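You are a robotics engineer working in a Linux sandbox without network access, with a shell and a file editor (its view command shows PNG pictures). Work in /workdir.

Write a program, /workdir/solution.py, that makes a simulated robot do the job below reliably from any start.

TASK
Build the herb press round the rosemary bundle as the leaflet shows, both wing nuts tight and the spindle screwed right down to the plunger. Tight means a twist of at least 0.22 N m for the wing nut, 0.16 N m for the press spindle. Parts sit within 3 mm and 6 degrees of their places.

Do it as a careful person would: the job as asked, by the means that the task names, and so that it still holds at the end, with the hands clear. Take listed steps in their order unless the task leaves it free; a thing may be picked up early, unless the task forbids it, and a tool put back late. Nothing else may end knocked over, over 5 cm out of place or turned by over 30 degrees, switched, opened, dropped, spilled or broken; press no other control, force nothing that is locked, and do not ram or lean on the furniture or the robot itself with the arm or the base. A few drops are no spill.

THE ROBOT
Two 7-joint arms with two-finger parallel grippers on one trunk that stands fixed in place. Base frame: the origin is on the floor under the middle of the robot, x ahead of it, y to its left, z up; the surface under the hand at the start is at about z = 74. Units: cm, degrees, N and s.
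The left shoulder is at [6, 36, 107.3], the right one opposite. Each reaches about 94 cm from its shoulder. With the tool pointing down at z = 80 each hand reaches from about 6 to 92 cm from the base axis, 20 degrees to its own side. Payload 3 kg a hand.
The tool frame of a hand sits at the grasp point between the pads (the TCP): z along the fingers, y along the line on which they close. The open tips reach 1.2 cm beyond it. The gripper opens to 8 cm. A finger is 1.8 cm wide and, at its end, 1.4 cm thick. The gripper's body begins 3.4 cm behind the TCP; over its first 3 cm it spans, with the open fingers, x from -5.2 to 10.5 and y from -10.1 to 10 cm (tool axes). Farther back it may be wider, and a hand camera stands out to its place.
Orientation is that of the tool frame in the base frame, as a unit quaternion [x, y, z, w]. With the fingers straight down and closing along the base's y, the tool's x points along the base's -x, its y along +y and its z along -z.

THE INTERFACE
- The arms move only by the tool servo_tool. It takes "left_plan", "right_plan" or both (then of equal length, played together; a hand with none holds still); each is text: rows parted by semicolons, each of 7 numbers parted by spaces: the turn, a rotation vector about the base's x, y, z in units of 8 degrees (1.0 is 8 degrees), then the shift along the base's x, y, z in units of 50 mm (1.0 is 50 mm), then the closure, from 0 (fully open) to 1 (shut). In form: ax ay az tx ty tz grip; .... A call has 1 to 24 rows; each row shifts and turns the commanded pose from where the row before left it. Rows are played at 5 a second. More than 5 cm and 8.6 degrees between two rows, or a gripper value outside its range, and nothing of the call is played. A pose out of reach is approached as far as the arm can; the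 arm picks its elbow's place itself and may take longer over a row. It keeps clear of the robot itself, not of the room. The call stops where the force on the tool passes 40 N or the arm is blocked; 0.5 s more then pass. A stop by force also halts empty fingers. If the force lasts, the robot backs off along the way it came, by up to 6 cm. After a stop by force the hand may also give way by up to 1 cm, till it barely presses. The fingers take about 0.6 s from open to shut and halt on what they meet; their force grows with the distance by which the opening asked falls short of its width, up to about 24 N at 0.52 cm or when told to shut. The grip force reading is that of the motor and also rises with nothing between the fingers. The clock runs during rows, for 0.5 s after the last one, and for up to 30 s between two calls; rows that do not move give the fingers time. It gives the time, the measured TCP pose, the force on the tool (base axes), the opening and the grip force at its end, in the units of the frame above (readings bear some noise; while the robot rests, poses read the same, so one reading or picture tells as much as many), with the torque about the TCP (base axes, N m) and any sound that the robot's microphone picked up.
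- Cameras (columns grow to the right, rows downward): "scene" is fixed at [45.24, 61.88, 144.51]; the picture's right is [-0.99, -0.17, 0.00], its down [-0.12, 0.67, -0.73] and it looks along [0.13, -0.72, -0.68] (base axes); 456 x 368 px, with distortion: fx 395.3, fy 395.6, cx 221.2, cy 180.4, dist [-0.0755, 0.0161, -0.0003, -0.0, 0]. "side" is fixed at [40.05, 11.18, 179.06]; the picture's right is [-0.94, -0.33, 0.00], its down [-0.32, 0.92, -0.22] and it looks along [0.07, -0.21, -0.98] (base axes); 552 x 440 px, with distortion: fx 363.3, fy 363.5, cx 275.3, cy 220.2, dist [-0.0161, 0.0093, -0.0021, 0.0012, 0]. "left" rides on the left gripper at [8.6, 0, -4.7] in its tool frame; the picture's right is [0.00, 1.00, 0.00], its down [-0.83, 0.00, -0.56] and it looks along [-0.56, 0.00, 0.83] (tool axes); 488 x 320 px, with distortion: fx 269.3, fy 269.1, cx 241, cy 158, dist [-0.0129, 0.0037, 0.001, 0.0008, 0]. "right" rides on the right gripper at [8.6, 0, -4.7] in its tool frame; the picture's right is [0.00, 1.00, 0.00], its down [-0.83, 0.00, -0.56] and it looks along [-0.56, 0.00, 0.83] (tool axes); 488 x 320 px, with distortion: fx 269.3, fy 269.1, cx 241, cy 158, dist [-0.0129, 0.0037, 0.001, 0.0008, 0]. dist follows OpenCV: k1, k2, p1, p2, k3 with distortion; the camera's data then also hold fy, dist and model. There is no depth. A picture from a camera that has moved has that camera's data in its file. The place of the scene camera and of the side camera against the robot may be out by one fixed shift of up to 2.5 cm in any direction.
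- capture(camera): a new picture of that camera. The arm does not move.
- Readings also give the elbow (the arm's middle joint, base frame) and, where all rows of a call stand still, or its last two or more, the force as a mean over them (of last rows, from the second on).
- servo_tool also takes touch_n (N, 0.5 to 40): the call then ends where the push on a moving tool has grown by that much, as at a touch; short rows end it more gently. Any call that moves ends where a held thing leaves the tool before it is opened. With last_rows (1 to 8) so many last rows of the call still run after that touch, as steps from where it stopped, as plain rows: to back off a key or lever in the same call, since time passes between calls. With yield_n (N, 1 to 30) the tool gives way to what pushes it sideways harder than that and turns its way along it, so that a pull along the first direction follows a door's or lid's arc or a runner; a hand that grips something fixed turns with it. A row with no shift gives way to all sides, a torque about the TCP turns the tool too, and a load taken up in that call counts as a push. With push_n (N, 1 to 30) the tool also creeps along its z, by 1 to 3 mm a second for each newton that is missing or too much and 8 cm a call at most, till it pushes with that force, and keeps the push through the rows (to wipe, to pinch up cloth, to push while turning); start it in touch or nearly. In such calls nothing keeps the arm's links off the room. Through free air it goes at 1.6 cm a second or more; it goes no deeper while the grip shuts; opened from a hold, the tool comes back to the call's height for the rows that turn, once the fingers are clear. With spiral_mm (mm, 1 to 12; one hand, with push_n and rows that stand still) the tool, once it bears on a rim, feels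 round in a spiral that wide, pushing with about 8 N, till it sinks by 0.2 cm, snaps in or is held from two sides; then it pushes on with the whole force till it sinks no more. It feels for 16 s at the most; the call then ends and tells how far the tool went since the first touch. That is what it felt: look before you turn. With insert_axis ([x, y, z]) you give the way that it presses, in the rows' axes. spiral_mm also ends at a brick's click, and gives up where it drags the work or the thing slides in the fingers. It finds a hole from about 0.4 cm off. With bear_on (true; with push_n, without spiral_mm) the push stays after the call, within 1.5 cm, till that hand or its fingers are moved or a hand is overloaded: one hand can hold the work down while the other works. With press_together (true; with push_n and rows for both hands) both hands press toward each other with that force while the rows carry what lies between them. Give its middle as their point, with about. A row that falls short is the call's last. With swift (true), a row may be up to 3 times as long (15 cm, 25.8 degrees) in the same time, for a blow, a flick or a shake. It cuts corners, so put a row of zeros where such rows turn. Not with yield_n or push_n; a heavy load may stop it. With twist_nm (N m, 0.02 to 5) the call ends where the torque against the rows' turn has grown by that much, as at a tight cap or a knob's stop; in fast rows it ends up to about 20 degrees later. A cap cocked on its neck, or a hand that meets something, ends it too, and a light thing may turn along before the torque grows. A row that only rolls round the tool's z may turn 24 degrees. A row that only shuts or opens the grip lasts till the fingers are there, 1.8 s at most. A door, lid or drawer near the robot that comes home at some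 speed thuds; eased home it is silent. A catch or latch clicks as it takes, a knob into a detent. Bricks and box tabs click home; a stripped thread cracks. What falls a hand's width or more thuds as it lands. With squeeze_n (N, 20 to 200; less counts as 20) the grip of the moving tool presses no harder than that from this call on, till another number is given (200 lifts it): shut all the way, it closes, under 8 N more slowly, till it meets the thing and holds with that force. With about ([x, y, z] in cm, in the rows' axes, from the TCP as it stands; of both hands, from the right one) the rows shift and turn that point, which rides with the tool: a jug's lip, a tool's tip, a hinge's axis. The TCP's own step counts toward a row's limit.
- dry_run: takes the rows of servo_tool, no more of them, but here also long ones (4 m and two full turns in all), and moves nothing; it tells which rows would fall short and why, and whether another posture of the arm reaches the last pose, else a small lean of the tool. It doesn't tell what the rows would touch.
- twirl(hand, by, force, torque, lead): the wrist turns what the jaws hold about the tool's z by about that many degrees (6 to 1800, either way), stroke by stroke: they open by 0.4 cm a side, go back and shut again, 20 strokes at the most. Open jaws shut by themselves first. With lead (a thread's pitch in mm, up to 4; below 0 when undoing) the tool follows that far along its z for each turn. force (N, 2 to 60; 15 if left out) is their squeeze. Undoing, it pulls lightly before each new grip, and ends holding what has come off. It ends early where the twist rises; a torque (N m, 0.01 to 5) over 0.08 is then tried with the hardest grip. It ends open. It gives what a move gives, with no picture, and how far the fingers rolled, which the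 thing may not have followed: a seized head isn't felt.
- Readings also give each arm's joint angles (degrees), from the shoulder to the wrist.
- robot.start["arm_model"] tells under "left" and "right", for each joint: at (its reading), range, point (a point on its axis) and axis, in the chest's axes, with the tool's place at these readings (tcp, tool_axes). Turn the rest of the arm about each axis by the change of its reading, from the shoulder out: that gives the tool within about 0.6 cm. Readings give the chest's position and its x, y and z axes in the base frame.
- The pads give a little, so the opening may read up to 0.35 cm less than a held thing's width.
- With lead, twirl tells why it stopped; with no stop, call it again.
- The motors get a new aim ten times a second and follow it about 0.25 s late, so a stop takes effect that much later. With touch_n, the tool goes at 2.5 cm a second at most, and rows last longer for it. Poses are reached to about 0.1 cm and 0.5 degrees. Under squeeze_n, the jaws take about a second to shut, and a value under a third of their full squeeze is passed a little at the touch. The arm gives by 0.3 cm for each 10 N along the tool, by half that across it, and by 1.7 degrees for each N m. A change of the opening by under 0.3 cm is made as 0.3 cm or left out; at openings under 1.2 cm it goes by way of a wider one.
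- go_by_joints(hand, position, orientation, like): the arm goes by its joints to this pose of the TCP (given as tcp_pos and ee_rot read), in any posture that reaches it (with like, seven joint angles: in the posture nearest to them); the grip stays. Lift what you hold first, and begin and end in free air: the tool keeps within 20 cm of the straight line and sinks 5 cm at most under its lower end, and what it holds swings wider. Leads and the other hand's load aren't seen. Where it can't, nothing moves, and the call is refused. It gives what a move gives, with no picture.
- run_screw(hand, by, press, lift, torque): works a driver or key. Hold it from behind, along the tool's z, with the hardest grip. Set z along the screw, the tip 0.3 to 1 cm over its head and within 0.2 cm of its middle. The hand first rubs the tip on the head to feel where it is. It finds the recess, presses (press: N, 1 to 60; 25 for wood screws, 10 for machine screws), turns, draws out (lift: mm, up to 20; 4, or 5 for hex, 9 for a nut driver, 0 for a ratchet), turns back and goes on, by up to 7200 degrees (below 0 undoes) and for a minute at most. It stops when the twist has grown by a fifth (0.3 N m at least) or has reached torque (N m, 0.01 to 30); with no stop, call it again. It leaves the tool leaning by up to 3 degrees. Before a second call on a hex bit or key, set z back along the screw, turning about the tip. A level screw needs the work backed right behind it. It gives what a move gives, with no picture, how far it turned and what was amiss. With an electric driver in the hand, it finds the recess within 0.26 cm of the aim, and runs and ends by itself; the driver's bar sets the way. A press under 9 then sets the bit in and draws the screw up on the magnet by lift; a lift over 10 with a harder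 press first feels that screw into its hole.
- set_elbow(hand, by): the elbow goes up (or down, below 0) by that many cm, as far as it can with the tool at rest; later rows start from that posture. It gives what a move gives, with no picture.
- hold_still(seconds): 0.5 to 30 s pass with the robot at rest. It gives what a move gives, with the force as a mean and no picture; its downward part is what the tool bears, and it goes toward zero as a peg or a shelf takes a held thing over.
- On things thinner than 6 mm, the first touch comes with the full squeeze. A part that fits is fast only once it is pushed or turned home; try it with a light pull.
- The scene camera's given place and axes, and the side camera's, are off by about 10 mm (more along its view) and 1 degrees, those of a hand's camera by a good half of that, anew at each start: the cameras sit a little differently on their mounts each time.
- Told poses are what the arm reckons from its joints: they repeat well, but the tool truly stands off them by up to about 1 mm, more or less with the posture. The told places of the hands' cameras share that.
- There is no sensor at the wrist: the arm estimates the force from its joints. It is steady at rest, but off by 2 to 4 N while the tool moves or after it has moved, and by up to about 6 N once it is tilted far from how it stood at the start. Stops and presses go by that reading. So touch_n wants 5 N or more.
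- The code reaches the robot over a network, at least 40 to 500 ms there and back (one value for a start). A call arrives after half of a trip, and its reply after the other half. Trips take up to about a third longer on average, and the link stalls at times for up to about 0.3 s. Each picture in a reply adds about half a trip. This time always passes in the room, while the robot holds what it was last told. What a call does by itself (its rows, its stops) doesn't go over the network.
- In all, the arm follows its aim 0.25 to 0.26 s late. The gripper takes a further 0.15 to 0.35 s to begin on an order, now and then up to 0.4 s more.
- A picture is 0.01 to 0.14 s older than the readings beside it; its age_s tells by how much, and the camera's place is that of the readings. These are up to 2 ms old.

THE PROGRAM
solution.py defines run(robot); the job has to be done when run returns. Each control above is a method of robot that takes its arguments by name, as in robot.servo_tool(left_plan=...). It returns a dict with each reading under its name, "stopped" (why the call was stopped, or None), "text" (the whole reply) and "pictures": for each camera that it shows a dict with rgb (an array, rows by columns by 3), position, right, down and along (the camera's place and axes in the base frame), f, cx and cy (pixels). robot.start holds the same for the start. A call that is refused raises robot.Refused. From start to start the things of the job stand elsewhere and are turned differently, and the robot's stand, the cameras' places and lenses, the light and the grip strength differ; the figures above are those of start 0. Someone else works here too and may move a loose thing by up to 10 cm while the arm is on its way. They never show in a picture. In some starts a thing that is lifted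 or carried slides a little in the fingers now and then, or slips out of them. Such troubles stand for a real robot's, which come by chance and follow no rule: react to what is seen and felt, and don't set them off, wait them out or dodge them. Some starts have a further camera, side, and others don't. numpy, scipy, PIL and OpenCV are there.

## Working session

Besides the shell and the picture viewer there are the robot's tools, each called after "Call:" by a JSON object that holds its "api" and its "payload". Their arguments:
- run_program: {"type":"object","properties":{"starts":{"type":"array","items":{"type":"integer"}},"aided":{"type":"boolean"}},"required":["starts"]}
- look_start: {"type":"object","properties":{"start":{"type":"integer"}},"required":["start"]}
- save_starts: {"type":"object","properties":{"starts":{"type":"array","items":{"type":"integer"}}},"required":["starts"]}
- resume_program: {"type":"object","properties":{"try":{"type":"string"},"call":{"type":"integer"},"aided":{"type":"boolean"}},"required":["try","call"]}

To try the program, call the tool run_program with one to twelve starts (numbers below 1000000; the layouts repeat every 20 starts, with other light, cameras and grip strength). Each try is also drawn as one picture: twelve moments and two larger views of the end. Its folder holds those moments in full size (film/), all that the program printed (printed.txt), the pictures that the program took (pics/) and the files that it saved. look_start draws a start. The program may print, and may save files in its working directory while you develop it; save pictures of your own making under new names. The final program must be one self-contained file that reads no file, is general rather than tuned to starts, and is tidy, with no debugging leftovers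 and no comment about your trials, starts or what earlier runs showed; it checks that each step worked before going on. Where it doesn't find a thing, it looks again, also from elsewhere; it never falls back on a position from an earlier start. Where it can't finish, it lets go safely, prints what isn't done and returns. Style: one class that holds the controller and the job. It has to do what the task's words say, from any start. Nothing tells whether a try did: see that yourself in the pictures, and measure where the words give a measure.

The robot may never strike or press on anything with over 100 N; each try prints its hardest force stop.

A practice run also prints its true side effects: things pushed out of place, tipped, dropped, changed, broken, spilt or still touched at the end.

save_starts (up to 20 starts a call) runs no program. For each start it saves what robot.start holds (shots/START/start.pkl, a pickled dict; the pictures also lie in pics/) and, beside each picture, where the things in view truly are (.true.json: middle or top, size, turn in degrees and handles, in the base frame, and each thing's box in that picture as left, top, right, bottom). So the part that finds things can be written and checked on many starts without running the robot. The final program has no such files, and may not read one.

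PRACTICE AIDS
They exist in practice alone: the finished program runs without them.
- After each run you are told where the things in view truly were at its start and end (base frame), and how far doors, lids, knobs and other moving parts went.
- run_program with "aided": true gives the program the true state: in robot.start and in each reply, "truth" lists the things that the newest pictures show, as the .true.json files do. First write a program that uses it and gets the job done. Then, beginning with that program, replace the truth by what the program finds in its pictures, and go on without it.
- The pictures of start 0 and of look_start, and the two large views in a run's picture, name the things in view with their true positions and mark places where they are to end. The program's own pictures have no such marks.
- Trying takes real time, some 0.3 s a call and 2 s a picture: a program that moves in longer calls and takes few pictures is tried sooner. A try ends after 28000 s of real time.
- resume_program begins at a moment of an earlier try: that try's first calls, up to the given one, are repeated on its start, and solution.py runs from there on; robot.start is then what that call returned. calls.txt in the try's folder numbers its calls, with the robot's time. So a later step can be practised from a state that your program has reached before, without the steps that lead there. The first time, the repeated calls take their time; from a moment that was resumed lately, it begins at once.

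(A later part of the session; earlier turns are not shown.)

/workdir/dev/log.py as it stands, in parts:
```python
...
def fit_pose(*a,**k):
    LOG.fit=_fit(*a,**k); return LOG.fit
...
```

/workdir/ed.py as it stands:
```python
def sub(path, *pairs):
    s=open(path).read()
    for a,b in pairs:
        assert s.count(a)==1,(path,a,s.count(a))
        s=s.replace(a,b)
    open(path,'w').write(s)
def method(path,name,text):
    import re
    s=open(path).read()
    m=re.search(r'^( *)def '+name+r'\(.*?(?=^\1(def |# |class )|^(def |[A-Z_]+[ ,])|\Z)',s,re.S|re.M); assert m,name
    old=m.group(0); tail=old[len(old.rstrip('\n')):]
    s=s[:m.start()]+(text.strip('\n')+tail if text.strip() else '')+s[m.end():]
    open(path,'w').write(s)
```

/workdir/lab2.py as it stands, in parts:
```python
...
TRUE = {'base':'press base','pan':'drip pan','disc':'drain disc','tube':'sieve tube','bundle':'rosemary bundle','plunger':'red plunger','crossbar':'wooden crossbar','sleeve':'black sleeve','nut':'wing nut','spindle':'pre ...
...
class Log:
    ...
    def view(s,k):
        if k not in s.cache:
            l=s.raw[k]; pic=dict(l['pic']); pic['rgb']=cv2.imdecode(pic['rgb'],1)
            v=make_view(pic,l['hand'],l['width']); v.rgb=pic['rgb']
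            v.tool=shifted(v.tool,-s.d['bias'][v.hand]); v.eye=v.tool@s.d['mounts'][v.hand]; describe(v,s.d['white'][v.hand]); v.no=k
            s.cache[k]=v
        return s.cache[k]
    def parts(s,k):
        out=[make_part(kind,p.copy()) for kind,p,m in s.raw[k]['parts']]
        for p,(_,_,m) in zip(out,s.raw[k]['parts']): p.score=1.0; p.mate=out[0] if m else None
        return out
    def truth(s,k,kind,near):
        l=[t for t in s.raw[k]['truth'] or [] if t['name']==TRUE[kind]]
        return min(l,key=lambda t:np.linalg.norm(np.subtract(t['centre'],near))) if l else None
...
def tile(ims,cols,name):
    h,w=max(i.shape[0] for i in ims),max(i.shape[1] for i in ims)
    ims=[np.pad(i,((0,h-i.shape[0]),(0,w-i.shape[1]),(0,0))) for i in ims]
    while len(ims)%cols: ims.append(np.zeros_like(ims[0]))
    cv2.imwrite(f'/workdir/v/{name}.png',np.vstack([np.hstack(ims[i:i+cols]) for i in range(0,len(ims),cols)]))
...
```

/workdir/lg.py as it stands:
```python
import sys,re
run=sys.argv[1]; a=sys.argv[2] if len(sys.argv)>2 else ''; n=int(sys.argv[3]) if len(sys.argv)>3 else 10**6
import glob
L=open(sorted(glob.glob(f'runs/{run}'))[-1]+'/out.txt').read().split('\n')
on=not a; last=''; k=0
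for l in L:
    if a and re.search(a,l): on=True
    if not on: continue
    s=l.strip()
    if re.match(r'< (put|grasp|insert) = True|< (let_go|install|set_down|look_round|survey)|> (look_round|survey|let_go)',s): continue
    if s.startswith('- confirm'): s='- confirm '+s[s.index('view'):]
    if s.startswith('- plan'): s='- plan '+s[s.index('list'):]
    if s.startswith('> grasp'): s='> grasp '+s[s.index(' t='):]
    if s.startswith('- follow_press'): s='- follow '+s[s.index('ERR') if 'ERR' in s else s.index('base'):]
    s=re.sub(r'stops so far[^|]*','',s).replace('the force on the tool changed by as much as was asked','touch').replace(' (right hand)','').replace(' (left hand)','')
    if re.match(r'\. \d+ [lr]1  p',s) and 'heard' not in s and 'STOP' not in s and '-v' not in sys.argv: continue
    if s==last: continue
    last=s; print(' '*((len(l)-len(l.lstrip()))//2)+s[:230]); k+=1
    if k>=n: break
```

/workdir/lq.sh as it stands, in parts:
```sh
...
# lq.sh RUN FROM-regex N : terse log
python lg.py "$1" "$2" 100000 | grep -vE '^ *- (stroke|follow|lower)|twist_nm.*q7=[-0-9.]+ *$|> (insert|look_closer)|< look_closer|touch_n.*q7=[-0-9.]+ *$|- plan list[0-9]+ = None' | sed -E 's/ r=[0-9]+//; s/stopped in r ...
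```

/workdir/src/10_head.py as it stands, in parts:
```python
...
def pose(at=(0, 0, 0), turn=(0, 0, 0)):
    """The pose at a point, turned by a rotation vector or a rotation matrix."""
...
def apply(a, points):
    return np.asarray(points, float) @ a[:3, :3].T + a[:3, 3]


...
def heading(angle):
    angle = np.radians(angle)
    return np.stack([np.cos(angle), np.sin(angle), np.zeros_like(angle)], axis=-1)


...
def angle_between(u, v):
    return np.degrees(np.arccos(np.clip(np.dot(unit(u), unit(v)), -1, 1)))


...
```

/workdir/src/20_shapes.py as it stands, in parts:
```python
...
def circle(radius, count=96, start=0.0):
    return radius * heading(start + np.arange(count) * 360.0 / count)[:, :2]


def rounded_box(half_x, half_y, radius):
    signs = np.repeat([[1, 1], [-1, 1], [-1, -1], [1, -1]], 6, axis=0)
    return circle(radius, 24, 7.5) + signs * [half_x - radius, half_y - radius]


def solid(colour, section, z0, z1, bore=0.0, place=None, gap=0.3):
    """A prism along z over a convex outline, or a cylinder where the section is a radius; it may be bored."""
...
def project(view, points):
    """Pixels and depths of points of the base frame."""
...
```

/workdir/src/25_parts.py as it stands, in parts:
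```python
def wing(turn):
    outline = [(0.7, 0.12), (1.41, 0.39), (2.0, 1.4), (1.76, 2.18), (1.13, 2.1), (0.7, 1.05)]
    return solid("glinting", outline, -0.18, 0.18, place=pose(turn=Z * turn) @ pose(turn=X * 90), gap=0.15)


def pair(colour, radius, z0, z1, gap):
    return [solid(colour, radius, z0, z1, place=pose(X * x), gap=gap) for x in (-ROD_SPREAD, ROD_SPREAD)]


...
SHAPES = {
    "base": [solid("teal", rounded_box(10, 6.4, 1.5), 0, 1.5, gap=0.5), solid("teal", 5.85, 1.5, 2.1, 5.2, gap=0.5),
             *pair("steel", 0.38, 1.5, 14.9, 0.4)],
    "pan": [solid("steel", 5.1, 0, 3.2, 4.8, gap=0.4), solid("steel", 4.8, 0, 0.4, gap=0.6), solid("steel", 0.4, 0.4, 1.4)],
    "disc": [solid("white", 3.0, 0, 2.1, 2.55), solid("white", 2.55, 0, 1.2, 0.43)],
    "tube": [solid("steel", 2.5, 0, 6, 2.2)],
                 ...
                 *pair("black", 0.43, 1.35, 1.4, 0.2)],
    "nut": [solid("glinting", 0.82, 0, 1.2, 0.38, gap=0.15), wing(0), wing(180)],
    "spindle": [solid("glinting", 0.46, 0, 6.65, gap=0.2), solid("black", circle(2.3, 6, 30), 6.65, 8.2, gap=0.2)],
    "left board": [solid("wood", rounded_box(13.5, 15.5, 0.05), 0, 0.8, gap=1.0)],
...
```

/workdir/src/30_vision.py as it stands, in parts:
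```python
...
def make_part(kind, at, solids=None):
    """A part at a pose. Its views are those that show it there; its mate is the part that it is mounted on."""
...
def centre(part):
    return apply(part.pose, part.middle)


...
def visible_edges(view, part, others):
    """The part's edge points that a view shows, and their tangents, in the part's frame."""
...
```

View /workdir/v/a.png

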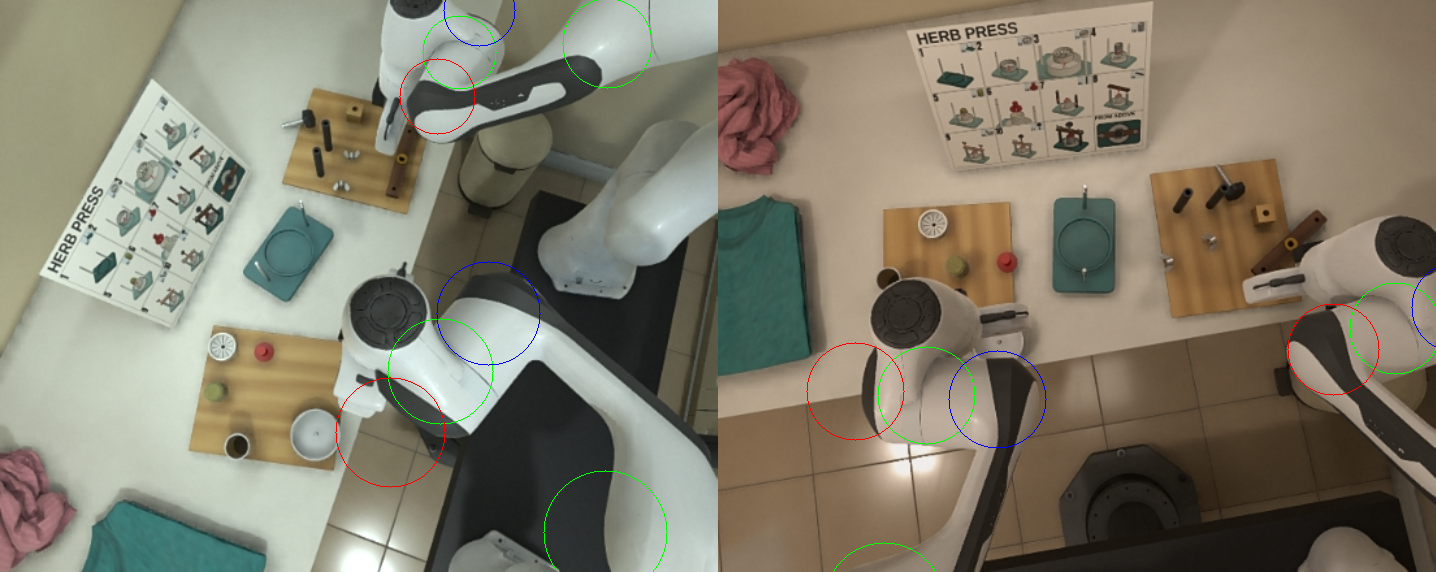

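```bash
cd /workdir && python lg.py 019_start108 'install spindle' 100000 -v | grep -vE 'stroke|> (insert|look_closer)|< look_closer' | sed -E 's/ r=[0-9]+//; s/stopped in row [0-9]+: //; s/; the commanded pose is now the measured one//; s/ x \[[^]]*\]//' | cut -c1-170 | head -120
```

```text
> install spindle [70.91 -49.57 76.36] tilt 75.9 sc 0.87 ERR [-0.09 -0.07 -0.04] ttilt 75 yaw 127/127 on crossbar [0.0 0.0 1.6] t=1130.5 n=655
 - plan list6 = None
 - plan list6 = way(r [73.8 -48.1 77.5] lean 1 roll -9 str 61 glean -75 at [-0.3 0.0 7.5] cost 4.0)
 > grasp  t=1130.5 n=656
  - confirm view98 = True spindle [70.92 -49.55 76.37] tilt 75.8 sc 0.87 ERR [-0.08 -0.05 -0.03] ttilt 75 yaw 127/127 rate 0.97
  . 659 r1  p=[73.8, -48.16, 82.08] F=[-0.5, 0.7, -0.4] M=0.01 w=6.0 g=0.1 q7=-32.4
  . 660 r9 {'touch_n': 9} p=[73.79, -48.14, 77.46] F=[0.0, -0.4, -0.4] M=0.1 w=6.0 g=0.0 q7=-32.1
  . 661 r1 {'squeeze_n': 200} p=[73.78, -48.14, 77.48] F=[0.0, -0.5, -0.6] M=0.11 w=4.45 g=42.4 q7=-32.1
 - measure_load view99 = True spindle [70.98 -49.58 82.40] tilt 75.9 sc 0.87 ERR [-0.02 -0.08 -0.00] ttilt 75 yaw 126/127 held [7.15 0.00 2.22] ax [-0.97 -0.00 -0.26] 0.8
 > set_down t=1147.6 n=663
  > put on right board [7.5 10.5 0.8] t=1147.6 n=663
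   - measure_load view100 = True spindle [76.22 -45.99 79.02] tilt 75.8 sc 0.87 ERR [-0.08 0.11 0.02] ttilt 75 yaw 52/52 held [7.15 0.00 2.22] ax [-0.97 -0.00 -0.26] 0.58
   - follow ERR [0.02 0.03 -0.05] ttilt 0 yaw 143/143 fit 0.40
   . 667 r1  p=[78.24, -48.3, 80.18] F=[0.5, -0.4, -3.5] M=0.1 w=4.45 g=41.4 q7=35.1
    . 668 r5 {'touch_n': 8} p=[78.23, -48.26, 78.22] F=[-0.3, -0.4, -1.5] M=0.05 w=4.45 g=41.4 q7=35.1
     . 669 r5 {'touch_n': 6} p=[78.26, -48.27, 77.51] F=[-0.1, -0.8, -0.8] M=0.06 w=4.45 g=41.6 q7=35.1
    - lower right 77.64 = None left -0.13
   . 670 r1  p=[78.26, -48.27, 77.53] F=[0.1, -0.8, 0.2] M=0.05 w=5.95 g=0.2 q7=35.1
   . 672 r1  p=[78.23, -48.29, 84.45] F=[0.9, -1.8, -3.1] M=0.07 w=7.95 g=0.0 q7=35.3
   - follow ERR [0.02 0.03 -0.05] ttilt 0 yaw 143/143 fit 0.68
   - confirm view101 = True spindle [76.30 -45.84 76.23] tilt 76.2 sc 0.87 ERR [-0.40 -0.34 -0.07] ttilt 75 yaw 52/50 rate 0.47
 - plan list44 = way(r [76.6 -46.2 76.8] lean 1 roll 96 str 64 glean 75 at [0.5 0.0 4.7] cost 3.0)
 > grasp  t=1161.3 n=675
  . 677 r1  p=[76.61, -46.16, 83.92] F=[0.1, -0.7, -1.2] M=0.08 w=3.55 g=0.1 q7=-128.5
  - confirm view102 = True spindle [76.35 -45.80 76.20] tilt 75.2 sc 1.00 ERR [-0.35 -0.30 -0.10] ttilt 75 yaw 58/50 rate 0.53
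  . 679 r1  p=[76.74, -46.17, 81.39] F=[0.0, -1.5, -0.6] M=-0.04 w=3.55 g=0.0 q7=-132.0
  . 680 r9 {'touch_n': 9} p=[76.69, -46.22, 76.83] F=[-1.7, -0.2, -0.6] M=0.01 w=3.55 g=0.1 q7=-131.4
  . 681 r1 {'squeeze_n': 200} p=[76.69, -46.22, 76.85] F=[-1.7, -0.2, -0.2] M=0.03 w=1.05 g=42.5 q7=-131.4
 - measure_load view103 = False spindle [76.33 -45.85 82.17] tilt 75.5 sc 1.00 ERR [0.03 -0.05 -0.03] ttilt 75 yaw 58/51 held [-4.44 -0.00 1.69] ax [0.97 -0.00 -0.26] 0.5
 > put on crossbar [0.0 0.0 1.6] t=1177.2 n=683
  - measure_load view104 = True spindle [62.84 -7.18 95.01] tilt 0.0 sc 1.00 ERR [0.04 0.02 -0.09] ttilt 0 yaw 142/120 held [-4.44 -0.00 1.69] ax [0.97 -0.00 -0.26] 0.57 
  - follow ERR [-0.05 0.03 -0.05] ttilt 0 yaw 143/143 fit 0.75
  . 687 r1  p=[62.42, -7.31, 95.7] F=[-0.1, -3.5, 1.8] M=0.54 w=1.05 g=42.2 q7=-41.8
   . 688 r5 {'touch_n': 8} p=[62.44, -7.26, 93.75] F=[-0.1, -3.0, 2.0] M=0.57 w=1.05 g=41.9 q7=-41.4
    . 689 r9 {'touch_n': 6} p=[62.56, -7.26, 92.91] F=[4.8, -1.5, 0.2] M=0.45 w=1.05 g=42.2 q7=-41.3 STOP touch;
   - lower right 92.53 = None left 0.38
  . 690 r1  p=[62.56, -7.25, 92.91] F=[0.5, -2.0, 3.0] M=0.47 w=3.55 g=0.0 q7=-41.3
  . 692 r1  p=[56.07, -8.84, 95.42] F=[-0.3, -3.6, 1.9] M=0.57 w=8.0 g=0.0 q7=-34.1
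  - follow ERR [0.00 0.02 -0.05] ttilt 0 yaw 143/143 fit 0.67
  - confirm view105 = True spindle [62.77 -7.17 92.17] tilt 0.0 sc 1.00 ERR [-0.13 0.03 -0.13] ttilt 0 yaw 121/120 rate 0.88
 > screw_down spindle [62.77 -7.17 92.17] tilt 0.0 sc 1.00 ERR [-0.13 0.03 -0.13] ttilt 0 yaw 121/120 on crossbar [0.0 0.0 1.6] t=1194.4 n=693
  - plan list9 = way(r [62.8 -7.2 95.7] lean 0 roll -11 str 56 glean 0 at [0.0 0.0 7.6] cost 0.0)
  > grasp  t=1194.4 n=694
   - confirm view106 = True spindle [62.92 -7.17 92.06] tilt 0.0 sc 1.00 ERR [0.02 0.03 -0.24] ttilt 0 yaw 121/120 rate 0.98
   . 698 r1  p=[62.91, -7.21, 100.1] F=[-0.6, -0.7, -1.4] M=-0.07 w=6.6 g=0.0 q7=-9.0
   . 699 r10 {'touch_n': 9} p=[62.89, -7.19, 95.55] F=[-1.9, -0.8, -0.5] M=0.12 w=6.6 g=0.0 q7=-7.0
   . 700 r1 {'squeeze_n': 200} p=[62.92, -7.22, 95.57] F=[-1.7, -0.7, -0.5] M=0.08 w=4.53 g=42.1 q7=-7.1
  . 701 r1  p=[62.92, -7.22, 95.57] F=[-1.8, -0.7, -0.6] M=0.08 w=4.53 g=42.2 q7=-7.1
   . 702 r16 {'twist_nm': 0.36} p=[62.91, -7.13, 95.43] F=[2.0, 1.8, -0.1] M=0.04 w=4.53 g=41.9 q7=106.3
  . 703 r1  p=[62.92, -7.19, 95.43] F=[-1.3, -1.3, -0.3] M=0.0 w=5.83 g=0.2 q7=106.4
  . 705 r1  p=[62.99, -7.16, 95.52] F=[0.5, -0.6, -1.4] M=0.04 w=4.53 g=42.1 q7=-116.5
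   . 706 r12 {'twist_nm': 0.55} p=[62.93, -7.13, 95.2] F=[-0.2, -1.6, 3.2] M=0.14 w=4.53 g=41.4 q7=106.8
  . 707 r1  p=[62.93, -7.13, 95.19] F=[0.5, -0.3, -0.8] M=0.11 w=5.83 g=0.1 q7=107.0
  . 709 r1  p=[62.98, -7.19, 95.1] F=[-0.4, -0.1, 0.6] M=0.1 w=4.5 g=41.6 q7=-116.5
   . 710 r13 {'twist_nm': 0.55} p=[62.93, -7.15, 94.78] F=[-0.6, -0.2, 2.0] M=-0.06 w=4.5 g=42.0 q7=106.0
  . 711 r1  p=[62.91, -7.14, 94.67] F=[-0.2, 0.2, -0.3] M=-0.02 w=5.8 g=0.1 q7=106.7
  . 713 r1  p=[62.94, -7.17, 94.83] F=[-0.6, 0.9, 1.3] M=-0.13 w=4.5 g=42.0 q7=-116.3
   . 714 r13 {'twist_nm': 0.55} p=[62.95, -7.19, 94.47] F=[-0.6, -1.2, 1.9] M=-0.2 w=4.5 g=42.0 q7=107.0
  . 715 r1  p=[62.94, -7.19, 94.39] F=[-0.4, -2.0, -0.9] M=-0.21 w=5.8 g=0.0 q7=106.7
  . 717 r1  p=[62.94, -7.17, 94.51] F=[-0.3, -0.6, -1.3] M=0.08 w=4.5 g=41.9 q7=-116.8
   . 718 r12 {'twist_nm': 0.55} p=[62.96, -7.17, 94.18] F=[-2.2, 0.0, 2.0] M=0.02 w=4.5 g=42.2 q7=106.8
  . 719 r1  p=[62.96, -7.18, 94.18] F=[-1.1, 0.4, -1.8] M=0.04 w=5.8 g=0.0 q7=107.0
  . 721 r1  p=[62.91, -7.17, 94.14] F=[-0.4, -1.1, -1.0] M=-0.01 w=4.5 g=41.6 q7=-116.5
   . 722 r12 {'twist_nm': 0.55} p=[62.94, -7.21, 93.83] F=[-1.3, -2.4, 4.2] M=0.0 w=4.5 g=42.1 q7=107.1
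  . 723 r1  p=[62.94, -7.22, 93.82] F=[-1.9, -0.7, 0.1] M=0.07 w=5.8 g=0.0 q7=107.3
  . 725 r1  p=[62.94, -7.18, 93.75] F=[0.1, -0.9, -0.3] M=0.15 w=4.5 g=41.8 q7=-116.4
   . 726 r24 {'twist_nm': 0.36} p=[62.95, -7.18, 93.51] F=[-0.4, 0.3, 0.9] M=0.04 w=4.5 g=41.8 q7=56.8
   . 727 r7 {'twist_nm': 0.36} p=[62.94, -7.18, 93.44] F=[0.9, -0.8, -1.7] M=0.05 w=4.5 g=41.9 q7=106.3
  . 728 r1  p=[62.94, -7.18, 93.44] F=[0.6, -0.8, -1.7] M=0.05 w=5.8 g=0.0 q7=106.3
  . 730 r1  p=[62.94, -7.18, 93.54] F=[0.5, -1.2, -0.2] M=0.03 w=4.5 g=41.8 q7=-116.6
   . 731 r24 {'twist_nm': 0.36} p=[62.95, -7.18, 93.3] F=[-0.2, -1.4, 0.9] M=0.07 w=4.5 g=42.1 q7=57.4
   . 732 r7 {'twist_nm': 0.36} p=[62.95, -7.19, 93.25] F=[-0.1, 0.3, -1.4] M=-0.09 w=4.5 g=41.7 q7=89.3 STOP the torque grew by the amount asked
   . 733 r1  p=[62.95, -7.19, 93.25] F=[0.5, 0.6, -0.8] M=0.34 w=4.5 g=42.1 q7=93.1
   . 734 r1  p=[62.95, -7.19, 93.25] F=[0.6, -0.5, -0.2] M=0.4 w=4.5 g=42.0 q7=97.6
   . 735 r1  p=[62.94, -7.19, 93.25] F=[1.2, -0.6, 0.0] M=1.02 w=4.5 g=42.0 q7=101.0
  . 736 r1  p=[62.95, -7.2, 93.24] F=[0.6, 0.6, -0.4] M=0.01 w=5.8 g=0.1 q7=102.6
  . 737 r1  p=[62.95, -7.2, 93.24] F=[0.7, 0.6, -0.6] M=0.01 w=5.8 g=0.1 q7=102.6
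 < screw_down = True spindle [62.95 -7.17 89.56] tilt 0.0 sc 0.00 ERR [0.05 0.03 -0.24] ttilt 0 yaw 121/120
 > find spindle [62.95 -7.17 89.56] tilt 0.0 sc 0.00 ERR [0.05 0.03 -0.24] ttilt 0 yaw 121/120 t=1300.2 n=738
   - follow ERR [0.03 0.00 -0.05] ttilt 0 yaw 143/143 fit 0.67
 < find = None spindle [62.76 -7.42 89.66] tilt 5.1 sc 1.00 ERR [-0.14 -0.22 -0.14] ttilt 0 yaw 119/120
 - plan list11 = way(r [62.9 -7.2 93.1] lean 5 roll -15 str 57 glean 0 at [0.0 0.0 7.6] cost 0.0)
 > grasp  t=1308.9 n=746
  - confirm view110 = True spindle [62.74 -7.44 89.67] tilt 5.5 sc 1.00 ERR [-0.16 -0.24 -0.13] ttilt 0 yaw 120/120 rate 0.95
  . 749 r1  p=[62.93, -7.25, 97.67] F=[1.2, 0.3, 0.1] M=0.2 w=6.6 g=0.2 q7=-10.8
  . 750 r10 {'touch_n': 9} p=[62.94, -7.22, 93.15] F=[0.4, -1.2, 0.9] M=-0.01 w=6.6 g=0.1 q7=-9.3
  . 751 r1 {'squeeze_n': 200} p=[62.93, -7.23, 93.16] F=[0.2, -1.1, 0.7] M=-0.04 w=4.53 g=42.1 q7=-9.3
 - measure_load view111 = True spindle [64.25 -5.28 96.49] tilt 43.4 sc 1.00 ERR [1.15 2.02 0.79] ttilt 0 yaw 127/120 held [-5.63 -0.02 5.03] ax [0.75 0.01 -0.66] 1.09 [1
 > put on crossbar [0.0 0.0 1.6] t=1328.0 n=753
  - measure_load view112 = True spindle [62.92 -7.43 94.52] tilt 1.4 sc 1.00 ERR [0.02 -0.13 -0.18] ttilt 1 yaw 159/164 held [-5.71 -0.07 5.71] ax [0.73 0.01 -0.68] 1.09 
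  - follow ERR [0.23 0.10 -5.05] ttilt 1 yaw 143/-173 fit 0.22
  . 757 r1  p=[62.88, -6.86, 99.1] F=[-0.8, 0.9, -31.1] M=0.29 w=4.45 g=40.1 q7=-38.6
   . 758 r5 {'touch_n': 8} p=[62.91, -6.92, 97.07] F=[-0.5, 2.4, -31.6] M=0.24 w=4.45 g=39.3 q7=-37.4
    . 759 r9 {'touch_n': 6} p=[62.95, -6.89, 95.89] F=[-0.4, 0.5, -30.0] M=0.38 w=4.45 g=39.5 q7=-36.7
   - lower right 95.87 = None left 0.02
  . 760 r1  p=[62.87, -6.92, 95.75] F=[-0.5, 2.6, 0.7] M=0.26 w=6.55 g=0.0 q7=-36.4
  . 762 r1  p=[63.01, -6.89, 102.75] F=[0.7, 1.1, -2.8] M=0.09 w=7.95 g=0.0 q7=-41.0
  - follow ERR [0.23 0.20 -0.05] ttilt 0 yaw 143/-175 fit 0.21
  - confirm view113 = True spindle [62.84 -7.39 91.67] tilt 0.0 sc 1.00 ERR [0.14 0.01 1.87] ttilt 0 yaw 164/162 rate 0.66
 > screw_down spindle [62.84 -7.39 91.67] tilt 0.0 sc 1.00 ERR [0.14 0.01 1.87] ttilt 0 yaw 164/162 on crossbar [0.0 0.0 1.6] t=1346.2 n=763
  - plan list9 = way(r [62.8 -7.4 95.2] lean 0 roll -28 str 56 glean 0 at [0.0 0.0 7.6] cost 0.0)
  > grasp  t=1346.2 n=764
   - confirm view114 = False spindle [62.84 -7.39 91.67] tilt 0.0 sc 1.00 ERR [0.14 0.01 1.87] ttilt 0 yaw 164/162 rate 0.32
  < grasp = False
 < screw_down = False spindle [62.84 -7.39 91.67] tilt 0.0 sc 0.00 ERR [0.14 0.01 1.87] ttilt 0 yaw 164/162
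 > find spindle [62.84 -7.39 91.67] tilt 0.0 sc 0.00 ERR [0.14 0.01 1.87] ttilt 0 yaw 164/162 t=1352.6 n=766
   - follow ERR [0.01 -0.02 -0.05] ttilt 0 yaw 167/-175 fit 0.34
 < find = None spindle [62.38 -7.35 89.61] tilt 6.9 sc 1.00 ERR [-0.32 0.05 -0.19] ttilt 0 yaw 163/162
 - plan list9 = way(r [62.8 -7.4 93.1] lean 7 roll -26 str 57 glean 0 at [0.0 0.0 7.6] cost 0.0)
 > grasp  t=1363.2 n=774
  - confirm view118 = True spindle [62.35 -7.36 89.62] tilt 7.3 sc 1.00 ERR [-0.35 0.04 -0.18] ttilt 0 yaw 163/162 rate 0.96
  . 777 r1  p=[63.08, -7.7, 97.66] F=[0.2, -0.5, 0.3] M=0.07 w=6.55 g=0.1 q7=-3.8
  . 778 r10 {'touch_n': 9} p=[62.72, -7.43, 93.11] F=[0.3, -0.6, 0.1] M=0.01 w=6.55 g=0.1 q7=-2.4
  . 779 r1 {'squeeze_n': 200} p=[62.75, -7.45, 93.14] F=[0.2, -0.6, 0.1] M=0.0 w=4.55 g=41.7 q7=-2.4
 - measure_load view119 = True spindle [64.50 -6.40 97.01] tilt 44.7 sc 1.00 ERR [1.30 1.40 1.31] ttilt 0 yaw 156/162 held [-5.17 -0.06 4.60] ax [0.75 0.01 -0.66] 0.89 [0
 > put on crossbar [0.0 0.0 1.6] t=1388.2 n=781
  - measure_load view120 = True spindle [62.67 -7.49 93.39] tilt 1.0 sc 1.00 ERR [0.07 0.31 -0.51] ttilt 1 yaw -149/-153 held [-6.28 -0.23 5.73] ax [0.75 0.03 -0.66] 0.85
  - follow ERR [0.21 0.48 -4.15] ttilt 1 yaw 167/-130 fit 0.08
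   . 786 r5 {'touch_n': 8} p=[62.8, -7.33, 97.59] F=[0.3, 3.1, -29.5] M=0.34 w=4.5 g=39.3 q7=-37.8
    . 787 r9 {'touch_n': 6} p=[62.78, -7.31, 96.25] F=[-0.9, 3.8, -29.0] M=0.31 w=4.5 g=39.4 q7=-37.0
```

```bash
cd /workdir && cat > t31.py <<'E'
from lab2 import *
def true_part(L,k,kind,near):
    t=L.truth(k,kind,near); p=make_part(kind,np.eye(4))
    p.pose=pose(np.array(t['centre'])-p.middle,Z*t['yaw']); return p
if __name__=='__main__':
    ims=[]
    for run,ks in (('019_start108',(105,106,107,108,109,110)),('019_start109',(81,82))):
        L=Log(run)
        for k in ks:
            p=true_part(L,k,'spindle',(60,0,90)); v=L.view(k)
            c=project(v,apply(p.pose,(0,0,6.5)))[0]
            im=cv2.resize((255*(v.rgb[:,:,::-1]/255.)**0.55).astype(np.uint8),None,fx=4,fy=4,interpolation=cv2.INTER_CUBIC)
            e=visible_edges(v,p,L.parts(k)[:-3]); 
            for u in project(v,apply(p.pose,e[0]))[0]: cv2.circle(im,tuple(np.round((u+.5)*4-.5).astype(int)),1,(0,255,0),-1)
            r=int(4*270*3.6/project(v,centre(p))[1])
            ims.append(cv2.resize(cv2.getRectSubPix(im,(2*r,2*r),tuple(c*4)),(380,380),interpolation=cv2.INTER_AREA)[::-1,::-1].copy())
    tile(ims,4,'a')
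E
python t31.py
```

```text
(no output)
```

View /workdir/v/a.png

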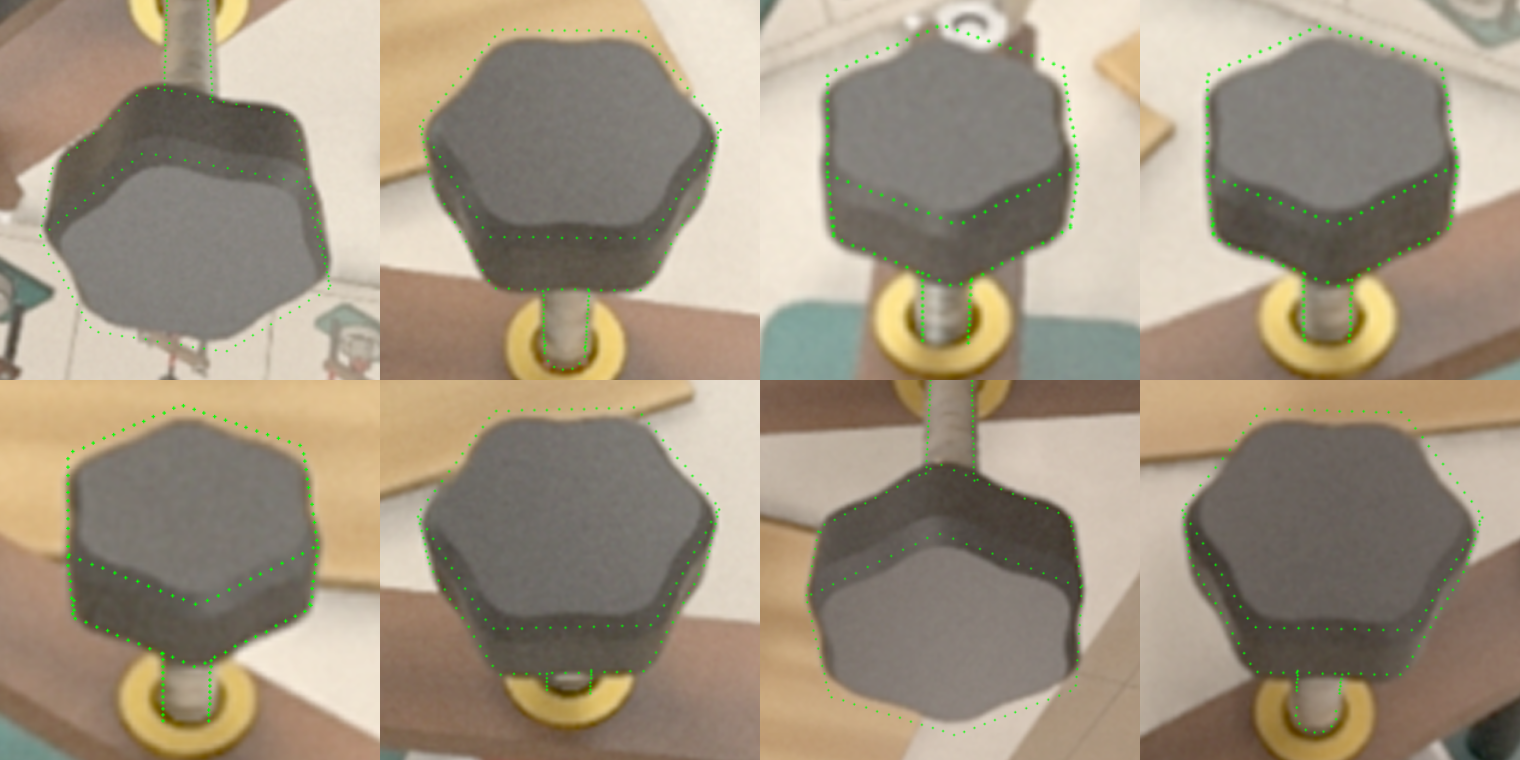

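```bash
cd /workdir && cat > t32.py <<'E'
from lab2 import *
from t31 import true_part
from scipy.optimize import minimize
def shape(p):
    rc,a,dz,dr,z0,rs=p
    def out(r): return (r*heading(np.array([30+60*k+s*a for k in range(6) for s in (-1,1)])))[:,:2]
    return [solid("glinting", rs, 0, z0, gap=0.2), solid("black", out(rc), z0, 8.2-dz, gap=0.2), solid("black", out(rc-dr), 8.2-dz, 8.2, gap=0.2)]
data=[]
for run in ('019_start108','019_start109','019_start112','019_start113','019_start117'):
    L=Log(run)
    for k,r in enumerate(L.raw):
        t=L.truth(k,'spindle',(60,0,90))
        if t and t['tilt']<=0.5 and t['centre'][2]>89 and t['centre'][2]<93 and not r['held']:
            data.append((L.view(k),true_part(L,k,'spindle',(60,0,90)).pose,[q for q in L.parts(k) if q.kind in('crossbar','nut')],run,k))
print(len(data))
def score(p,show=False):
    S=SHAPES['spindle'] if p is None else shape(p); tot=0; E=[]
    for v,T,oth,run,k in data:
        q=make_part('spindle',T.copy(),S)
        if show:
            s=fit_pose(q,[v],(0.3,0.3,0.2,3,3,5),oth); E.append([angle_between(q.pose[:3,2],Z),np.linalg.norm((centre(q)-apply(T,q.middle))[:2]),(centre(q)-apply(T,q.middle))[2],s])
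        else: tot+=fit_pose(q,[v],(0.02,0.02,0.01,1e-3,1e-3,0.5),oth,reaches=(1,1))
    if show: print(np.mean(E,axis=0),np.max(np.abs(E),axis=0))
    return tot/len(data)
print(score(None)); score(None,True)
p=np.array([2.25,6,0.25,0.22,6.65,0.46]); best=score(p); print(best)
for it in range(3):
    for i,st in enumerate([0.04,2,0.06,0.05,0.06,0.03]):
        for s in (1,-1):
            q=p.copy(); q[i]+=s*st/(1+it*0.5); sc=score(q)
            while sc>best: p,best=q.copy(),sc; q[i]+=s*st/(1+it*0.5); sc=score(q)
    print(p,best)
score(p,True)
E
time python t32.py
```

```text
53
0.4680728142974349
[ 4.52  0.34 -0.03  0.7 ] [7.69 0.7  0.32 0.89]
0.641590136011574
[2.25 4.   0.25 0.27 6.53 0.55] 0.6977880747489319
[2.28 4.   0.29 0.27 6.57 0.57] 0.7084902236300806
[2.28 4.   0.29 0.3  6.54 0.56] 0.7098756730584161
[ 0.75  0.07 -0.01  0.73] [2.05 0.18 0.2  0.87]
real	0m14.086s
user	0m13.924s
sys	0m0.323s
```

```bash
cd /workdir && cat > t33.py <<'E'
from lab2 import *
from t31 import true_part
data=[]
for run in ('019_start108','019_start109','019_start112','019_start113','019_start117','019_start103'):
    L=Log(run); n=0
    for k,r in enumerate(L.raw):
        for t in r['truth'] or []:
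            if t['name']=='wing nut' and t['tilt']<=1.0 and np.linalg.norm(np.array(t['centre'])-r['pic']['position'])<24 and n<14:
                p=true_part(L,k,'nut',t['centre']); v=L.view(k)
                oth=[q for q in L.parts(k) if q.kind in('crossbar',)]
                if len(visible_edges(v,p,oth)[0])>60: data.append((v,p.pose,oth,run,k)); n+=1
print(len(data))
if __name__=='__main__':
    ims=[]
    for v,T,oth,run,k in data[::len(data)//12][:12]:
        p=make_part('nut',T); c=project(v,centre(p))[0]
        im=cv2.resize((255*(v.rgb[:,:,::-1]/255.)**0.8).astype(np.uint8),None,fx=6,fy=6,interpolation=cv2.INTER_CUBIC)
        e=visible_edges(v,p,oth)
        for u in project(v,apply(p.pose,e[0]))[0]: cv2.circle(im,tuple(np.round((u+.5)*6-.5).astype(int)),1,(0,255,0),-1)
        r=int(6*270*2.4/project(v,centre(p))[1])
        ims.append(cv2.resize(cv2.getRectSubPix(im,(2*r,2*r),tuple(c*6)),(340,340),interpolation=cv2.INTER_AREA)[::-1,::-1].copy())
    tile(ims,4,'a')
E
python t33.py
```

```text
84
```

View /workdir/v/a.png

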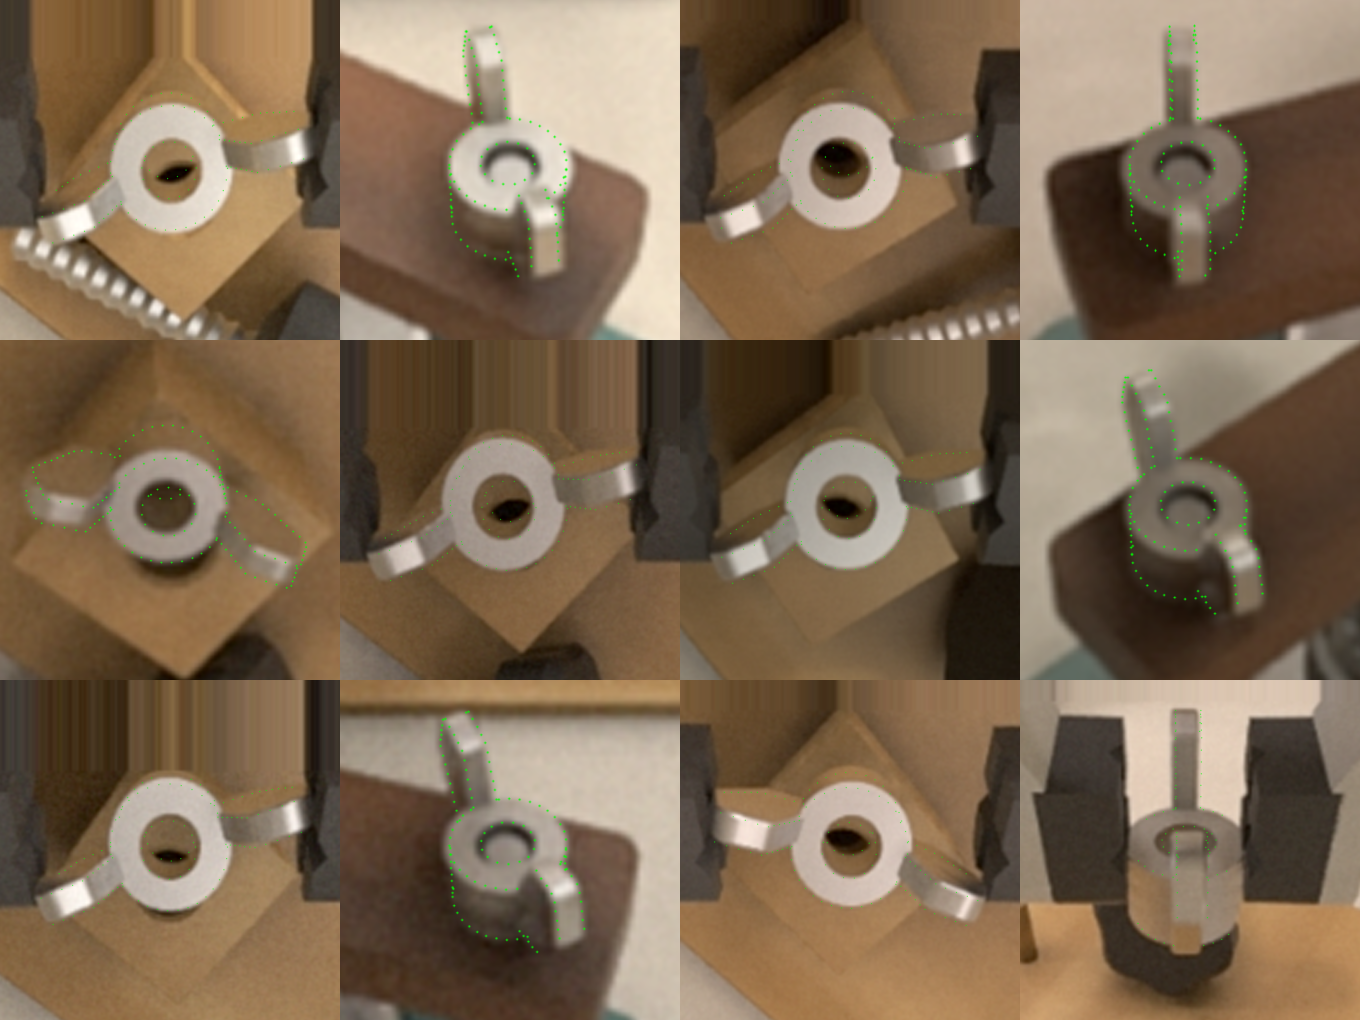

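```bash
cd /workdir && cat > t34.py <<'E'
from t33 import *
def shape(p):
    rb,rh,hb,th,*o=p
    outline=[(0.7,0.12),(o[0],o[1]),(o[2],o[3]),(o[4],o[5]),(o[6],o[7]),(0.7,o[8])]
    return [solid("glinting", rb, 0, hb, rh, gap=0.15)]+[solid("glinting", outline, -th, th, place=pose(turn=Z * t) @ pose(turn=X * 90), gap=0.15) for t in (0,180)]
def score(p,show=False):
    S=shape(p); tot=0; E=[]; mid=np.array([0,0,1.09])
    for v,T,oth,run,k in data[::1 if show else 2]:
        q=make_part('nut',T.copy(),S)
        if show:
            s=fit_pose(q,[v],(0.3,0.3,0.2,3,3,5),oth); d=apply(q.pose,mid)-apply(T,mid); E.append([angle_between(q.pose[:3,2],Z),np.linalg.norm(d[:2]),d[2],s])
        else: tot+=fit_pose(q,[v],(0.05,0.05,0.002,1e-3,1e-3,0.5),oth,reaches=(1.5,1,1))
    if show: print(np.mean(E,axis=0),np.max(np.abs(E),axis=0),np.std(E,axis=0))
    return tot/len(data)*2
p=np.array([0.82,0.38,1.2,0.18,1.41,0.39,2.0,1.4,1.76,2.18,1.13,2.1,1.05]); best=score(p); print(best); score(p,True)
for it in range(2):
    for i,st in enumerate([0.02,0.02,0.04,0.015]+[0.05]*9):
        for s in (1,-1):
            q=p.copy(); q[i]+=s*st/(1+it*0.5); sc=score(q)
            while sc>best+0.0005: p,best=q.copy(),sc; q[i]+=s*st/(1+it*0.5); sc=score(q)
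    print(np.round(p,3).tolist(),best)
score(p,True)
E
time python t34.py
```

```text
84
0.7110893992104124
[1.48 0.14 0.14 0.73] [3.18 0.27 0.33 0.85] [0.62 0.06 0.1  0.05]
[0.84, 0.42, 1.2, 0.18, 1.36, 0.39, 1.95, 1.35, 1.71, 2.18, 1.13, 2.1, 1.0] 0.7464993004011917
[0.84, 0.42, 1.2, 0.18, 1.36, 0.39, 1.95, 1.35, 1.71, 2.18, 1.13, 2.1, 1.0] 0.7464993004011917
[0.99 0.09 0.05 0.75] [2.37 0.16 0.18 0.86] [0.47 0.04 0.06 0.05]
real	0m17.603s
user	0m17.322s
sys	0m0.439s
```

```bash
cd /workdir && python - <<'E'
from ed import *
sub('src/25_parts.py',
 ("[(0.7, 0.12), (1.41, 0.39), (2.0, 1.4), (1.76, 2.18), (1.13, 2.1), (0.7, 1.05)]","[(0.7, 0.12), (1.36, 0.39), (1.95, 1.35), (1.71, 2.18), (1.13, 2.1), (0.7, 1.0)]"),
 ('solid("glinting", 0.82, 0, 1.2, 0.38, gap=0.15)','solid("glinting", 0.84, 0, 1.2, 0.42, gap=0.15)'),
 ('''[solid("glinting", 0.46, 0, 6.65, gap=0.2), solid("black", circle(2.3, 6, 30), 6.65, 8.2, gap=0.2)]''','''[solid("glinting", 0.55, 0, 6.55, gap=0.2), knob(2.28, 6.55, 7.91), knob(1.98, 7.91, 8.2)]'''),
 ('''def pair(''','''def knob(radius, z0, z1):
    outline = np.stack([circle(radius, 6, 30 + aside) for aside in (-4, 4)], axis=1).reshape(-1, 2)
    return solid("black", outline, z0, z1, gap=0.2)


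def pair('''))
E
cat > t35.py <<'E'
from lab2 import *
from t31 import true_part
runs=[Log(r) for r in ('019_start108','019_start109','019_start112','019_start113','019_start117','019_start103')]
def collect(kind,most=10):
    data=[]
    for L in runs:
        n=0
        for k,r in enumerate(L.raw):
            for t in r['truth'] or []:
                if t['name']==TRUE[kind] and t['tilt']<=0.5 and np.linalg.norm(np.array(t['centre'])-r['pic']['position'])<27 and n<most and k>14:
                    p=true_part(L,k,kind,t['centre']); v=L.view(k)
                    oth=[q for q in L.parts(k) if np.linalg.norm(centre(q)-centre(p))>0.01+3*(q.kind==kind)]
                    if len(visible_edges(v,p,oth)[0])>60: data.append((v,p.pose,oth,r['held'] and r['held'][0]==kind)); n+=1
    return data
def show(kind,data,S=None):
    E=[]; mid=make_part(kind,np.eye(4)).middle
    for v,T,oth,held in data:
        q=make_part(kind,T.copy(),S); s=fit_pose(q,[v],(0.3,0.3,0.2,3,3,5),oth); d=apply(q.pose,mid)-apply(T,mid); E.append([angle_between(q.pose[:3,2],Z),np.linalg.norm(d[:2]),d[2],s])
    print(kind,len(E),np.mean(E,axis=0),np.max(np.abs(E),axis=0),np.std(E,axis=0))
if __name__=='__main__':
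    for kind in ('pan','disc','tube','bundle','plunger','sleeve','crossbar','base'): show(kind,collect(kind))
E
python t35.py
```

```text
pan 60 [0.37 0.07 0.02 0.77] [1.43 0.27 0.1  0.89] [0.28 0.04 0.04 0.09]
disc 60 [1.02 0.07 0.   0.71] [2.89 0.14 0.19 0.85] [0.63 0.03 0.07 0.09]
tube 60 [0.88 0.08 0.02 0.71] [4.49 0.4  0.42 0.88] [0.96 0.06 0.11 0.16]
bundle 34 [0.73 0.09 0.06 0.66] [2.15 0.31 0.16 0.84] [0.6  0.07 0.05 0.15]
plunger 57 [1.11 0.14 0.01 0.71] [7.29 0.34 0.63 0.94] [1.18 0.09 0.17 0.24]
sleeve 50 [ 0.88  0.17 -0.13  0.77] [3.58 0.51 0.25 0.99] [0.81 0.11 0.07 0.28]
crossbar 54 [0.42 0.05 0.   0.84] [1.81 0.14 0.1  0.96] [0.34 0.03 0.04 0.05]
base 60 [ 0.42  0.07 -0.07  0.67] [3.07 0.31 0.16 0.81] [0.54 0.05 0.06 0.12]
```

```bash
cd /workdir && cat > t36.py <<'E'
from t35 import *
def opt(kind,shape,p,steps):
    data=collect(kind); p=np.array(p,float)
    def score(p):
        S=shape(p); return np.mean([fit_pose(make_part(kind,T.copy(),S),[v],(0.05,0.05,0.002,1e-3,1e-3,0.5),oth,reaches=(1.5,1,1)) for v,T,oth,h in data])
    best=score(p); print(best); show(kind,data,shape(p))
    for it in range(2):
        for i,st in enumerate(steps):
            for s in (1,-1):
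                q=p.copy(); q[i]+=s*st/(1+it); sc=score(q)
                while sc>best+0.0005: p,best=q.copy(),sc; q[i]+=s*st/(1+it); sc=score(q)
    print(np.round(p,3).tolist(),best); show(kind,data,shape(p))
opt('sleeve',lambda p:[solid("black", p[0], 0, 11, p[1])],[0.95,0.45],[0.02,0.04])
opt('plunger',lambda p:[solid("red", p[0], 0, p[1]), solid("red", p[2], p[1], 3.4)],[2.15,0.8,0.9],[0.03,0.05,0.02])
opt('tube',lambda p:[solid("steel", p[0], 0, 6, p[1])],[2.5,2.2],[0.03,0.03])
opt('base',lambda p:[solid("teal", rounded_box(10, 6.4, 1.5), 0, p[0], gap=0.5), solid("teal", p[1], p[0], p[2], p[3], gap=0.5), *pair("steel", p[4], p[0], p[5], 0.4)],[1.5,5.85,2.1,5.2,0.38,14.9],[0.05,0.04,0.05,0.04,0.02,0.05])
E
python t36.py
```

```text
0.7323577762203679
sleeve 50 [ 0.88  0.17 -0.13  0.77] [3.58 0.51 0.25 0.99] [0.81 0.11 0.07 0.28]
[0.93, 0.57] 0.7672667806365542
sleeve 50 [ 0.65  0.08 -0.03  0.78] [3.13 0.44 0.22 0.99] [0.78 0.09 0.08 0.28]
0.6686779045132061
plunger 57 [1.11 0.14 0.01 0.71] [7.29 0.34 0.63 0.94] [1.18 0.09 0.17 0.24]
[2.12, 0.75, 0.88] 0.6969847384108884
plunger 57 [1.32 0.12 0.06 0.72] [7.15 0.29 0.39 0.93] [1.16 0.07 0.13 0.24]
0.6839694926120969
tube 60 [0.88 0.08 0.02 0.71] [4.49 0.4  0.42 0.88] [0.96 0.06 0.11 0.16]
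[2.5, 2.26] 0.7135290424085343
tube 60 [ 1.26  0.08 -0.03  0.73] [4.51 0.39 0.32 0.94] [1.03 0.06 0.13 0.17]
0.6275647583616447
base 60 [ 0.42  0.07 -0.07  0.67] [3.07 0.31 0.16 0.81] [0.54 0.05 0.06 0.12]
[1.4, 5.79, 2.25, 5.16, 0.4, 14.9] 0.7042717853361976
base 60 [ 0.25  0.05 -0.01  0.71] [2.25 0.18 0.16 0.85] [0.39 0.03 0.05 0.14]
```

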